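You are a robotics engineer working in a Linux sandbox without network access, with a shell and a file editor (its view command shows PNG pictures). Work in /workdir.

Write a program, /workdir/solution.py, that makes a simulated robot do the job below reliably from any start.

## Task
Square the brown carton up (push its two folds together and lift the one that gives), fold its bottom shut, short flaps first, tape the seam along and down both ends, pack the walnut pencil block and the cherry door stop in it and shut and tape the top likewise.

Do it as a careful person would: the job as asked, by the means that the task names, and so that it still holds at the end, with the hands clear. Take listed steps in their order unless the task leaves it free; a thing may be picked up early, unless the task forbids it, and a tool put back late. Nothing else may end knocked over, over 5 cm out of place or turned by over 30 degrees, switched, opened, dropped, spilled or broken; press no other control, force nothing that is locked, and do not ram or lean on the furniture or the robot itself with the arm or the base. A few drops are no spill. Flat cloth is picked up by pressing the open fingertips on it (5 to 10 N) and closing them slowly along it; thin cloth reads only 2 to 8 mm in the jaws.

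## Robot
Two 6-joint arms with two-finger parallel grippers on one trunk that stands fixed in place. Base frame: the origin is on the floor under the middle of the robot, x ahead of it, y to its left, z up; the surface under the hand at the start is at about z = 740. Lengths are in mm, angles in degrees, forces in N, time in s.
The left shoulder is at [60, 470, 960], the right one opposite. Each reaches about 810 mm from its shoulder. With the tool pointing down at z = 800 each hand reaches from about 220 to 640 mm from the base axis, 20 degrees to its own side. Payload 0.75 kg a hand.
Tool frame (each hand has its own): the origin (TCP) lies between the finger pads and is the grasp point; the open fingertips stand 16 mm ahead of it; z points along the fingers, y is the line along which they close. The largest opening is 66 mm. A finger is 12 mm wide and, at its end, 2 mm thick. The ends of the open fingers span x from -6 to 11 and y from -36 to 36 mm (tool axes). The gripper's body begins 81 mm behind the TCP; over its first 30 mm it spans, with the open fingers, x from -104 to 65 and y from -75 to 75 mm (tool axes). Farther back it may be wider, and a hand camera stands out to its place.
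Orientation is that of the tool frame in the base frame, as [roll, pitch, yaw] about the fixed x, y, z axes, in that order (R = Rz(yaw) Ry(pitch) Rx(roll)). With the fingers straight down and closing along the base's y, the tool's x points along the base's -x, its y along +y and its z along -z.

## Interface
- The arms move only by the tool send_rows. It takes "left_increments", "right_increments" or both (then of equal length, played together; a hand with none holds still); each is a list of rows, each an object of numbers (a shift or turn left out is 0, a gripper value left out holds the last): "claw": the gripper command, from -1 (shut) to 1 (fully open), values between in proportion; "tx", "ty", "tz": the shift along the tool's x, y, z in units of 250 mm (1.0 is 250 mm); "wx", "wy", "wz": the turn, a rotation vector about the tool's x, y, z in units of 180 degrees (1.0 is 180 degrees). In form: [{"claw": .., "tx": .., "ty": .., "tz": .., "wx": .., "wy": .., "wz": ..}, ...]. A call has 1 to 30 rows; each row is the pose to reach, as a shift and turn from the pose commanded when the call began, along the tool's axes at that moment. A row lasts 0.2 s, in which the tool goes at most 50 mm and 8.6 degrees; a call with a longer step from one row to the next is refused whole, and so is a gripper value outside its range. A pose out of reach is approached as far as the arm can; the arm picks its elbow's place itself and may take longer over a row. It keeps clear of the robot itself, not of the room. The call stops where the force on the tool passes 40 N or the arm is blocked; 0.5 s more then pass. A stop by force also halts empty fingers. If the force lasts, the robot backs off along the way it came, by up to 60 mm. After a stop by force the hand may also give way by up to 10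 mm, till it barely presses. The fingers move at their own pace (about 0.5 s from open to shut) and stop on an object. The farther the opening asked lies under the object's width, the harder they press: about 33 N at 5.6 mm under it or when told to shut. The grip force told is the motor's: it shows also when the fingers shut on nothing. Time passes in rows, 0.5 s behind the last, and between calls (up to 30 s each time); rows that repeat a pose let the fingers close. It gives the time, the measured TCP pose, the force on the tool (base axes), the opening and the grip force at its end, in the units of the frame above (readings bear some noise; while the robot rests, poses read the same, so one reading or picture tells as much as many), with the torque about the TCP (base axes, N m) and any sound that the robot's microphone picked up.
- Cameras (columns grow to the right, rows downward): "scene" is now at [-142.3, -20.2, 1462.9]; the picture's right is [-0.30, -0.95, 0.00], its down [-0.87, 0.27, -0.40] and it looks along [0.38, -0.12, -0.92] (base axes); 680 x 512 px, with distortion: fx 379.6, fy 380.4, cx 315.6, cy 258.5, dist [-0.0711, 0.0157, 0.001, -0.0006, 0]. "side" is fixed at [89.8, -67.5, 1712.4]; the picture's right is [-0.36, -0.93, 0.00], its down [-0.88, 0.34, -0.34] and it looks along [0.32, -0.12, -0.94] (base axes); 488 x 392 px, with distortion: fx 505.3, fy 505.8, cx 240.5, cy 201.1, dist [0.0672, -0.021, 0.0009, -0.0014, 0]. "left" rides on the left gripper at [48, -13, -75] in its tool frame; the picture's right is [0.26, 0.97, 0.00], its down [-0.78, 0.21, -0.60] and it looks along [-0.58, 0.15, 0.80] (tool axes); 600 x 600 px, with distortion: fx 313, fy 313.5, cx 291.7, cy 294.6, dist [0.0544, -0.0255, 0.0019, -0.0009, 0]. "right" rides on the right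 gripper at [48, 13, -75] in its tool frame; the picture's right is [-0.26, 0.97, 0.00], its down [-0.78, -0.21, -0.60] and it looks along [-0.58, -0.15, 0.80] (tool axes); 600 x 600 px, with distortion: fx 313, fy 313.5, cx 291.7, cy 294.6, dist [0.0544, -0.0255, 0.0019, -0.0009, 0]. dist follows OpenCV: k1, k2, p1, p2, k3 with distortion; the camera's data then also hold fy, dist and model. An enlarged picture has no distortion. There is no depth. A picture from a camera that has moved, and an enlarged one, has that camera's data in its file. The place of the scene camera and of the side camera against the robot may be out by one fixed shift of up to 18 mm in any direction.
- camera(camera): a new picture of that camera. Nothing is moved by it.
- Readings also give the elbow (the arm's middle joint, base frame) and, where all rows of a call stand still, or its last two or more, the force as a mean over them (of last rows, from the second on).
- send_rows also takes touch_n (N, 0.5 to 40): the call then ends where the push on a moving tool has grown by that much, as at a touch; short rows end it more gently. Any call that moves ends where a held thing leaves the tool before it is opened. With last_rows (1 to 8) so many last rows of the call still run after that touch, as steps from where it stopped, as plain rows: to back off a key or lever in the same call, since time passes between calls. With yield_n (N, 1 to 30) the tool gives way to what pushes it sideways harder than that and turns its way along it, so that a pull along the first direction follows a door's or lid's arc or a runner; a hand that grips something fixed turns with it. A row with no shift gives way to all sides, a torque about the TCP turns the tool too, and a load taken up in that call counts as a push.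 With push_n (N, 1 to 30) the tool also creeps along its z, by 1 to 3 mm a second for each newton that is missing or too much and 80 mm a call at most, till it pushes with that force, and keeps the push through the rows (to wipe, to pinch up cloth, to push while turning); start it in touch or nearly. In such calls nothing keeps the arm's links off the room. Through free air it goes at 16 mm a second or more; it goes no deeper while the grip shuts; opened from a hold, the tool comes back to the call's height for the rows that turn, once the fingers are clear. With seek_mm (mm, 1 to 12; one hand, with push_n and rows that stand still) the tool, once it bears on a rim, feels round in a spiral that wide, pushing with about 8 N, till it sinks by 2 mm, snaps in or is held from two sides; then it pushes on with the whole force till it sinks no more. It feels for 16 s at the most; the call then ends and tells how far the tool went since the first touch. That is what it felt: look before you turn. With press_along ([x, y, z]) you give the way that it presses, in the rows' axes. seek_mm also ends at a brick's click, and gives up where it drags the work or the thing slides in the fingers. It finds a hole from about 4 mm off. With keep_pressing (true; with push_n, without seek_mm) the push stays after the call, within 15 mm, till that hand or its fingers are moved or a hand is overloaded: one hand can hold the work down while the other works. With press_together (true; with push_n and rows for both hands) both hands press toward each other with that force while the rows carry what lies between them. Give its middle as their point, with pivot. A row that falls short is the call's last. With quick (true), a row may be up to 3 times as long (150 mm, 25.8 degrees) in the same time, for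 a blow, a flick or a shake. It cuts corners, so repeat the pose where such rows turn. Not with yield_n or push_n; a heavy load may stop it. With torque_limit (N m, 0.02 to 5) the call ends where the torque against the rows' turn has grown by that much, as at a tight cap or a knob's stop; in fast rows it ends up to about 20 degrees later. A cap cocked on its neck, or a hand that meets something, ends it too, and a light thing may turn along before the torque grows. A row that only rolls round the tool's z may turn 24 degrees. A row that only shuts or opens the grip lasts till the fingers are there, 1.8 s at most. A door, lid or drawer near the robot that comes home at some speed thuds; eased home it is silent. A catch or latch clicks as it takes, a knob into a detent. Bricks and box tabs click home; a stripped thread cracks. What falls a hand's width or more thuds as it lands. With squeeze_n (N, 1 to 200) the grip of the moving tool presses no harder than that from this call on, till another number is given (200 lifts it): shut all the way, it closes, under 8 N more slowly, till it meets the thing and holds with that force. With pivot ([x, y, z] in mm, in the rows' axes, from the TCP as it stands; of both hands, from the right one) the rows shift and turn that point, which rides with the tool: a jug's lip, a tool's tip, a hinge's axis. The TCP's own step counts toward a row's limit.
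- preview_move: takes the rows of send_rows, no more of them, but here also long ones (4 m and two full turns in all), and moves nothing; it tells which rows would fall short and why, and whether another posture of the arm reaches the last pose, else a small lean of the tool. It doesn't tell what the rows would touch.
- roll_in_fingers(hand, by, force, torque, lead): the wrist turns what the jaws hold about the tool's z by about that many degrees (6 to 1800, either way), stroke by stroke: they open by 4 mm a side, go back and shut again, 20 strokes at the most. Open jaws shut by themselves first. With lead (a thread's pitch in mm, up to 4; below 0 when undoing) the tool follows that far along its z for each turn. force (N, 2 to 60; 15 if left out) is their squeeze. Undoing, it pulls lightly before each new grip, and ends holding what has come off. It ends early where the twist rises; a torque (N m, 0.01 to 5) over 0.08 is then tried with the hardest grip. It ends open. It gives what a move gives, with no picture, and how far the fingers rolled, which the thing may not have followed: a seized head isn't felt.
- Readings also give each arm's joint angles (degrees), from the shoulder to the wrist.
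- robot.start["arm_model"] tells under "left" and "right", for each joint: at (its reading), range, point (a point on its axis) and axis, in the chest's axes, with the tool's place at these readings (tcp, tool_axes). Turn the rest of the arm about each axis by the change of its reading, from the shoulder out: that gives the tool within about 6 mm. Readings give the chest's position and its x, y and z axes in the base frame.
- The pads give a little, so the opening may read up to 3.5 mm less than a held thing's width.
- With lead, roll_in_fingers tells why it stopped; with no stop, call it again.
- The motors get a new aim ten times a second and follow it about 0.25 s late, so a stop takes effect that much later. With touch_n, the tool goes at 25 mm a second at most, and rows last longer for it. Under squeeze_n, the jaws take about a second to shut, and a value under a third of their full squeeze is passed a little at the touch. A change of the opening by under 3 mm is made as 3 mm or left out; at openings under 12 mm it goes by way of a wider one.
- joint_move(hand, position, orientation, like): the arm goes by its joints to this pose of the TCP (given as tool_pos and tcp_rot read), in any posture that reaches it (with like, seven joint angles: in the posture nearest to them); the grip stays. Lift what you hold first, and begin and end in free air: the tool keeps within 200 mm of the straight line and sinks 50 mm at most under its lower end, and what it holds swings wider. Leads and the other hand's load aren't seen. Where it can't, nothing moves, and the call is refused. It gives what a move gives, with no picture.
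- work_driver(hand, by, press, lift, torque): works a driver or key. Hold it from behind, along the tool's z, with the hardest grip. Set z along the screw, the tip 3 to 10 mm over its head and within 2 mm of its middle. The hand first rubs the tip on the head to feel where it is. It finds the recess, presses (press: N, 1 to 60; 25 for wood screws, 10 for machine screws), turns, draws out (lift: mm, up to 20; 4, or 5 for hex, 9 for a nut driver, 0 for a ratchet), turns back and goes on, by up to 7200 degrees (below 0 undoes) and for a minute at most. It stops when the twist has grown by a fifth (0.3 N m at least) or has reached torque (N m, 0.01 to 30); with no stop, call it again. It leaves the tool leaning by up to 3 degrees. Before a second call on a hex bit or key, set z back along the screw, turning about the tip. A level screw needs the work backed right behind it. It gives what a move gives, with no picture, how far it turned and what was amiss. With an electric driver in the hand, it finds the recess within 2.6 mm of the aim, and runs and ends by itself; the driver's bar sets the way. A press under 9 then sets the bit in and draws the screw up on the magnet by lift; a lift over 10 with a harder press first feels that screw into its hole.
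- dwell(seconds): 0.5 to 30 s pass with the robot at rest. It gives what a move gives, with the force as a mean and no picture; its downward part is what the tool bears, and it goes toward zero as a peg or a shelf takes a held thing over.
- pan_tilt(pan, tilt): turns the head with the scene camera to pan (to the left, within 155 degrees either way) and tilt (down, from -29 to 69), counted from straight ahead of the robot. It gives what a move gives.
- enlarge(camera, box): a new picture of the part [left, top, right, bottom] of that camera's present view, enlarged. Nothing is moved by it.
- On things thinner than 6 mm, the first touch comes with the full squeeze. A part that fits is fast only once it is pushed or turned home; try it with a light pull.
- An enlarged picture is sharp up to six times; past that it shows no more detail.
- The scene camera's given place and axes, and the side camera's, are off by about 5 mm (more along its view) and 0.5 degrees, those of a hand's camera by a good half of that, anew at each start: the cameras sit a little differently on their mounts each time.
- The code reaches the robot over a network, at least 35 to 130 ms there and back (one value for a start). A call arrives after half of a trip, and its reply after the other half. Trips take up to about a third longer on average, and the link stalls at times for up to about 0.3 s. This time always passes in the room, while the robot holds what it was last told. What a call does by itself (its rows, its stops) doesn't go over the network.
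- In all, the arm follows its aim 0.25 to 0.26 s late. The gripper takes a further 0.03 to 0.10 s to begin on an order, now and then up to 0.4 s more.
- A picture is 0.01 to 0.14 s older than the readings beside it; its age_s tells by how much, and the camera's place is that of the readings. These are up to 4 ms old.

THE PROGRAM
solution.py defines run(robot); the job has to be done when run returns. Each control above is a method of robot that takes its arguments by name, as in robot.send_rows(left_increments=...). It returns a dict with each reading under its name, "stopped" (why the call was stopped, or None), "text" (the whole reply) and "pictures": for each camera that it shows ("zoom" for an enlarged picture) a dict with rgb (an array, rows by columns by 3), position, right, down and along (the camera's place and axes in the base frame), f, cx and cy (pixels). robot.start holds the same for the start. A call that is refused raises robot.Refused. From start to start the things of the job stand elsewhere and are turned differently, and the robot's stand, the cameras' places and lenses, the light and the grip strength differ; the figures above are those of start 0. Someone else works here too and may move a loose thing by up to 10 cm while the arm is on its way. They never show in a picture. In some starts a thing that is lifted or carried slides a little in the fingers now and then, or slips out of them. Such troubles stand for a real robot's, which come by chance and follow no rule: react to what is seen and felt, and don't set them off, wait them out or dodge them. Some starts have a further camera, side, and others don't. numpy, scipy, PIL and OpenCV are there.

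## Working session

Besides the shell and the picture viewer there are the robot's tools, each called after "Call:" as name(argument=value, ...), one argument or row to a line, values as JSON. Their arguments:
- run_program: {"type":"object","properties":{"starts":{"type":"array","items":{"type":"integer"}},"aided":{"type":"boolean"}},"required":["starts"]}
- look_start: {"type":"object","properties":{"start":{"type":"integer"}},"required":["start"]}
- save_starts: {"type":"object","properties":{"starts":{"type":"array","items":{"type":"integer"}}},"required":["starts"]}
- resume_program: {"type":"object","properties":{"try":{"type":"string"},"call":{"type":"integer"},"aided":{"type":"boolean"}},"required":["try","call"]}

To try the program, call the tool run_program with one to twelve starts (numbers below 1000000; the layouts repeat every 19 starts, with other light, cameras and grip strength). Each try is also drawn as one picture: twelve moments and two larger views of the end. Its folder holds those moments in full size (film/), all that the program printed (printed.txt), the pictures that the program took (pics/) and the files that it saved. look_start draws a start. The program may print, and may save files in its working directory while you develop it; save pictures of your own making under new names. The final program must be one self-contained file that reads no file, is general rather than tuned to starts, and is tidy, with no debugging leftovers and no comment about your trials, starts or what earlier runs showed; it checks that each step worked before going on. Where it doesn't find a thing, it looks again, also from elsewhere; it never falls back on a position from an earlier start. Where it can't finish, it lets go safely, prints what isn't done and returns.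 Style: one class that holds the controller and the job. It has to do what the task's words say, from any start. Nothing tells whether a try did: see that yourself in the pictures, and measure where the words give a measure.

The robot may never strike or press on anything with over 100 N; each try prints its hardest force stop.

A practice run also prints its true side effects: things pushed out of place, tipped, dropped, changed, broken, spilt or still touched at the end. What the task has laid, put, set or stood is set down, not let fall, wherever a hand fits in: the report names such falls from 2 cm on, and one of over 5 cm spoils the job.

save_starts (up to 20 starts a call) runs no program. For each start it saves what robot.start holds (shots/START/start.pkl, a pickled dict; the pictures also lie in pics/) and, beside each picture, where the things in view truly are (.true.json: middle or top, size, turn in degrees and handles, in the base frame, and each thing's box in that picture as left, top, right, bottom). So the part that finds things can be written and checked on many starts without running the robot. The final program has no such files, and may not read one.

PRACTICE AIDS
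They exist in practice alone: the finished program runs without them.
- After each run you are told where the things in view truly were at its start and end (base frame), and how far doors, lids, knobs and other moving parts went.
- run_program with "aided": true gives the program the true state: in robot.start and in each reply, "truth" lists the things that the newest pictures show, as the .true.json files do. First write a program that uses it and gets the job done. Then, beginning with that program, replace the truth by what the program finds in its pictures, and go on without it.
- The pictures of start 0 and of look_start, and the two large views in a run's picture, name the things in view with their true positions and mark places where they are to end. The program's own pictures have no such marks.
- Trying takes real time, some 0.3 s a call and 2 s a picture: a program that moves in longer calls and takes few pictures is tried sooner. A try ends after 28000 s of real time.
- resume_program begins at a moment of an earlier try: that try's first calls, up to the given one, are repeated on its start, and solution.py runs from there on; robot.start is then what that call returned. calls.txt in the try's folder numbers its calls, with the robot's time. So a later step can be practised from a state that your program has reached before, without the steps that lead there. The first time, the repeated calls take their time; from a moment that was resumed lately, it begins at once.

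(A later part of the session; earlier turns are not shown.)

Call:
resume_program(
  try="040_start15",
  call=277,
  aided=true,
)

```text
start 15: the program ran to its end; ended at 386 s after 45 calls; force stops 0; side effects: order left bottom is still touched; order gun is still touched; picture: runs/045_start15/film.png
truly, at the start (base frame, mm): brown carton middle [445.0, -130.0, 742.0], turned -90.0 degrees; walnut pencil block middle [553.0, 168.0, 759.0], turned -99.0 degrees; brown carton inside top [400.0, -130.0, 818.0], turned -90.0 degrees; cherry door stop middle [381.0, 168.0, 757.0], turned 78.0 degrees; brown carton left bottom flap middle [360.0, -100.0, 748.0], turned to 0.0 degrees (shut 90.0, open 0.0); brown carton front bottom flap middle [356.0, -130.0, 742.0], turned to 0.0 degrees (shut 90.0, open 0.0); brown carton left wall middle [445.0, -100.0, 748.0], turned to 2.0 degrees (shut 90.0, open 0.0); brown carton back bottom flap middle [356.0, -280.0, 751.0], turned to 0.0 degrees (shut 90.0, open 0.0); brown carton back wall middle [445.0, -280.0, 751.0], turned to 178.0 degrees (shut 90.0, open 0.0); brown carton right bottom flap middle [360.0, -310.0, 744.0], turned to -0.0 degrees (shut 90.0, open 0.0); brown carton left top flap middle [530.0, -100.0, 748.0], turned to 0.0 degrees (shut 90.0, open 0.0); brown carton front top flap middle [534.0, -130.0, 742.0], turned to 0.0 degrees (shut 90.0, open 0.0); brown carton right wall middle [445.0, -310.0, 744.0], turned to 2.0 degrees (shut 90.0, open 0.0); brown carton back top flap middle [534.0, -280.0, 751.0], turned to 0.0 degrees (shut 90.0, open 0.0); red tape gun middle [465.0, -480.0, 769.0], turned 0.0 degrees; carton leaflet middle [745.0, -130.0, 873.0], turned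 -90.0 degrees
truly, at the end (base frame, mm): brown carton middle [396.0, -156.0, 866.0], turned -13.0 degrees; walnut pencil block middle [553.0, 168.0, 759.0], turned -99.0 degrees; brown carton inside top [413.0, -81.0, 911.0], turned -13.0 degrees; cherry door stop middle [385.0, 168.0, 757.0], turned 80.0 degrees; brown carton left bottom flap middle [344.0, -65.0, 901.0], turned to 109.3 degrees (shut 90.0, open 0.0); brown carton back bottom flap middle [423.0, -35.0, 941.0], turned to 50.8 degrees (shut 90.0, open 0.0); brown carton back wall middle [430.0, -6.0, 866.0], turned to 89.8 degrees (shut 90.0, open 0.0); red tape gun middle [609.0, -124.0, 1019.0], turned -3.0 degrees; brown carton left wall middle [309.0, -57.0, 866.0], turned to 90.2 degrees (shut 90.0, open 0.0); brown carton front bottom flap middle [402.0, -129.0, 944.0], turned to 46.2 degrees (shut 90.0, open 0.0); brown carton right bottom flap middle [480.0, -97.0, 915.0], turned to 86.8 degrees (shut 90.0, open 0.0); brown carton back top flap middle [430.0, -7.0, 778.0], turned to 0.9 degrees (shut 90.0, open 0.0); brown carton left top flap middle [308.0, -56.0, 782.0], turned to -1.2 degrees (shut 90.0, open 0.0); brown carton right wall middle [517.0, -105.0, 866.0], turned to 90.2 degrees (shut 90.0, open 0.0); brown carton front top flap middle [396.0, -155.0, 778.0], turned to 1.5 degrees (shut 90.0, open 0.0); brown carton right top flap middle [517.0, -105.0, 782.0], turned to 0.0 degrees (shut 90.0, open 0.0)
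truly, parts that move: brown carton left bottom flap turns from 90 (shut) to 0 (open) degrees: 0 at the start, 0 to 109.3 on the way, 109.3 at the end; brown carton front bottom flap turns from 90 (shut) to 0 (open) degrees: 0 at the start, 0 to 90.3 on the way, 46.2 at the end; brown carton left wall turns from 90 (shut) to 0 (open) degrees: 2 at the start, 2 to 92.1 on the way, 90.2 at the end; brown carton back bottom flap turns from 90 (shut) to 0 (open) degrees: 0 at the start, 0 to 90.3 on the way, 50.8 at the end; brown carton back wall turns from 90 (shut) to 0 (open) degrees: 178 at the start, 87.9 to 178 on the way, 89.8 at the end; brown carton right bottom flap turns from 90 (shut) to 0 (open) degrees: -0 at the start, -0 to 90 on the way, 86.8 at the end; brown carton left top flap turns from 90 (shut) to 0 (open) degrees: 0 at the start, -1.2 to 0 on the way, -1.2 at the end; brown carton front top flap turns from 90 (shut) to 0 (open) degrees: 0 at the start, 0 to 5.6 on the way, 1.5 at the end
off t 342.9 [435.  -60.5 866. ] -23 W 92 [89, 88, 47, 56] [-1, 0, 2, 2] [ 1. -0. -2.] [2. 1. 1.] [ -2.   1. -26.] [ 3.  4. -1.] 0.0
held t 351.1 [413. -81. 866.] -13 W 90 [105, 87, 46, 51] [-1, 0, 2, 1] [ 1. -1.  4.] [ 2.  2. -0.] [ 1.  0. -2.] [ 1.  3. -2.] 0.0
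skew 12 [ -4.4  24.3 120.7   0.   35.  163.6]
gun r t 366.2 p [ 409.1 -497.5  763.2] dp [2.6 4.5 2.3] dR [ 0.7 -0.7 -1. ] F [1.4, -0.6, 5.9] w 24.2
raised roller [ 497.8 -391.4  807.5] axis [49.8 26.8] al -26 F [0.4, -0.3, -5.9] [-0.11, -0.05, -0.04] 
SAVED raised 305
jgo [ 16.6  22.4  88.6 -49.8  73.7 122. ] 1.0 [ 540.5 -479.4  971.3] -0.68 [ 587.  -329.9  845.2]
jgo [ 14.   23.1  86.  -57.1  44.1 113.2] 1.0 [ 638.9 -446.7  996.1] -0.59 [ 635.2 -281.8  881.2]
jgo [ 11.3  23.8  83.3 -64.5  14.6 104.4] 1.0 [ 697.8 -389.1 1044. ] -0.39 [ 644.3 -244.7  914.9]
jgo [  8.6  24.6  80.7 -71.9 -15.   95.7] 1.0 [ 704.6 -322.7 1093.8] -0.18 [ 626.  -225.6  936.3]
jgo [  5.9  25.3  78.  -79.3 -44.5  86.9] 1.0 [ 661.6 -268.8 1129. ] -0.04 [ 592.2 -226.6  945.2]
solution.py:448: UserWarning: Gimbal lock detected. Setting third angle to zero since it is not possible to uniquely determine all angles.
  q=qa+(qb-qa)*t; p,R=fk(h,q)[:2]; d.jm(h,p,R,like=[float(v) for v in np.insert(q,2,0)]); print('jgo',q,np.abs(joints(d.r,h)-q).max().round(),p,R[2,2].round(2),p+R@d.v.get('nose',np.zeros(3)))
jgo [  3.3  26.   75.3 -86.7 -74.1  78.2] 1.0 [ 583.9 -247.7 1144. ] -0.0 [ 549.4 -245.9  946. ]
up t 381.5 roller [-155.3  -68.4    8.8] axis [  0.2 -14.8] al -3 box [0. 0. 0.] [46, 51] F [ 4.8 -0.7 -5.3] [-0.6 -0.5  2.3] [] 
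SAVED up 316
at t 385.1 roller [-152.     2.2  -39.8] axis [-0.2 -0.1] al 1 box [0. 0. 0.] [46, 51] F [-2.7  1.8 -2.2] [-0.7  0.7  1.6] [] 
SAVED wall 322
```

```bash
cd /workdir; ls; ls dev; wc -l dev/core.py; cat dev/mk.sh; cat dev/dry.py
```

```text
dev
pics
runs
shots
solution.py
start0
core.py
dry.py
e1.py
e10.py
e11.py
e12.py
e13.py
e14.py
e15.py
e16.py
e17.py
e18.py
e19.py
e2.py
e20.py
e21.py
e22.py
e23.py
e24.py
e25.py
e26.py
e27.py
e28.py
e29.py
e3.py
e30.py
e4.py
e5.py
e6.py
e7.py
e8.py
e9.py
f1.py
f2.py
fitk.py
lay.py
m.sh
mk.sh
mont.py
rect.py
toolview.py
464 dev/core.py
#!/bin/bash
# mk.sh eN.py [state.pkl]
cd /workdir/dev; cat core.py "$1" > ../solution.py
if [ -n "$2" ]; then echo "STATE='$(base64 -w0 /workdir/runs/$2.pkl)'" >> ../solution.py; fi
python3 -c "import ast;ast.parse(open('/workdir/solution.py').read())"
"""dry.py [start]: run solution.py against a perfect kinematic robot"""
import sys,os,pickle,json,runpy,base64,tempfile
import numpy as np
os.chdir(tempfile.mkdtemp())
M=runpy.run_path('/workdir/solution.py'); G=M['run'].__globals__
n=int(sys.argv[1]) if len(sys.argv)>1 else 15
class Fake:
    class Refused(Exception): pass
    def __init__(s):
        s.r=pickle.load(open(f'/workdir/shots/{n}/start.pkl','rb')); s.pics=s.r['pictures']
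        s.r['truth']=json.load(open(f'/workdir/shots/{n}/pics/000_scene.true.json'))['things']
        s.p={h:(np.array(s.r[h+'_tool_pos']),G['rpy2R'](s.r[h+'_tcp_rot'])) for h in('left','right')}
        if G.get('STATE'):
            st=pickle.loads(base64.b64decode(G['STATE'])); s.p=dict(st['cmd']); s.r.update(st.get('r',{})); s.r['truth']=list(st['truth'].values())
        s.b={h:1 if s.r[h+'_joint angles'][5]>0 else -1 for h in s.p}
        s.start=s.rep()
    def rep(s,**k):
        r=dict(s.r,stopped=None,text='',**k)
        for h,(p,R) in s.p.items():
            r[h+'_tool_pos']=list(p); r[h+'_tcp_rot']=list(G['R2rpy'](R)); q=G['ik'](h,p,R,br=s.b[h]); r[h+'_joint angles']=list(np.insert(q,2,0))
            r[h+'_ft_force']=[0,0,float(max(0,3*(741-(p+16*R[:,2])[2])))]
        return r
    def send_rows(s,**a):
        for h in s.p:
            rows=a.get(h+'_increments')
            if rows:
                w=rows[-1]; p,R=s.p[h]
                s.p[h]=(p+R@np.array([w['tx'],w['ty'],w['tz']])*250,R@G['Rot'].from_rotvec(np.array([w['wx'],w['wy'],w['wz']])*np.pi).as_matrix())
        return s.rep()
    def joint_move(s,hand,position,orientation,like=None,**k):
        if like: s.b[hand]=1 if like[5]>0 else -1
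        s.p[hand]=(np.array(position),G['rpy2R'](orientation)); return s.rep()
    def camera(s,camera): return s.rep(pictures={camera:s.pics[camera]})
    def enlarge(s,camera,box): return s.rep(pictures={'zoom':s.pics[camera]})
    def __getattr__(s,k): return lambda **a:s.rep()
import io,contextlib
o=io.StringIO()
try:
    with contextlib.redirect_stdout(o): M['run'](Fake())
    print('dry ok'); print(''.join(l for l in o.getvalue().splitlines(True) if len(sys.argv)>2 and any(k in l for k in sys.argv[2:])))
except Exception as e:
    import traceback; print(o.getvalue()[-400:]); print(''.join(traceback.format_exc().splitlines(True)[-9:]))
```

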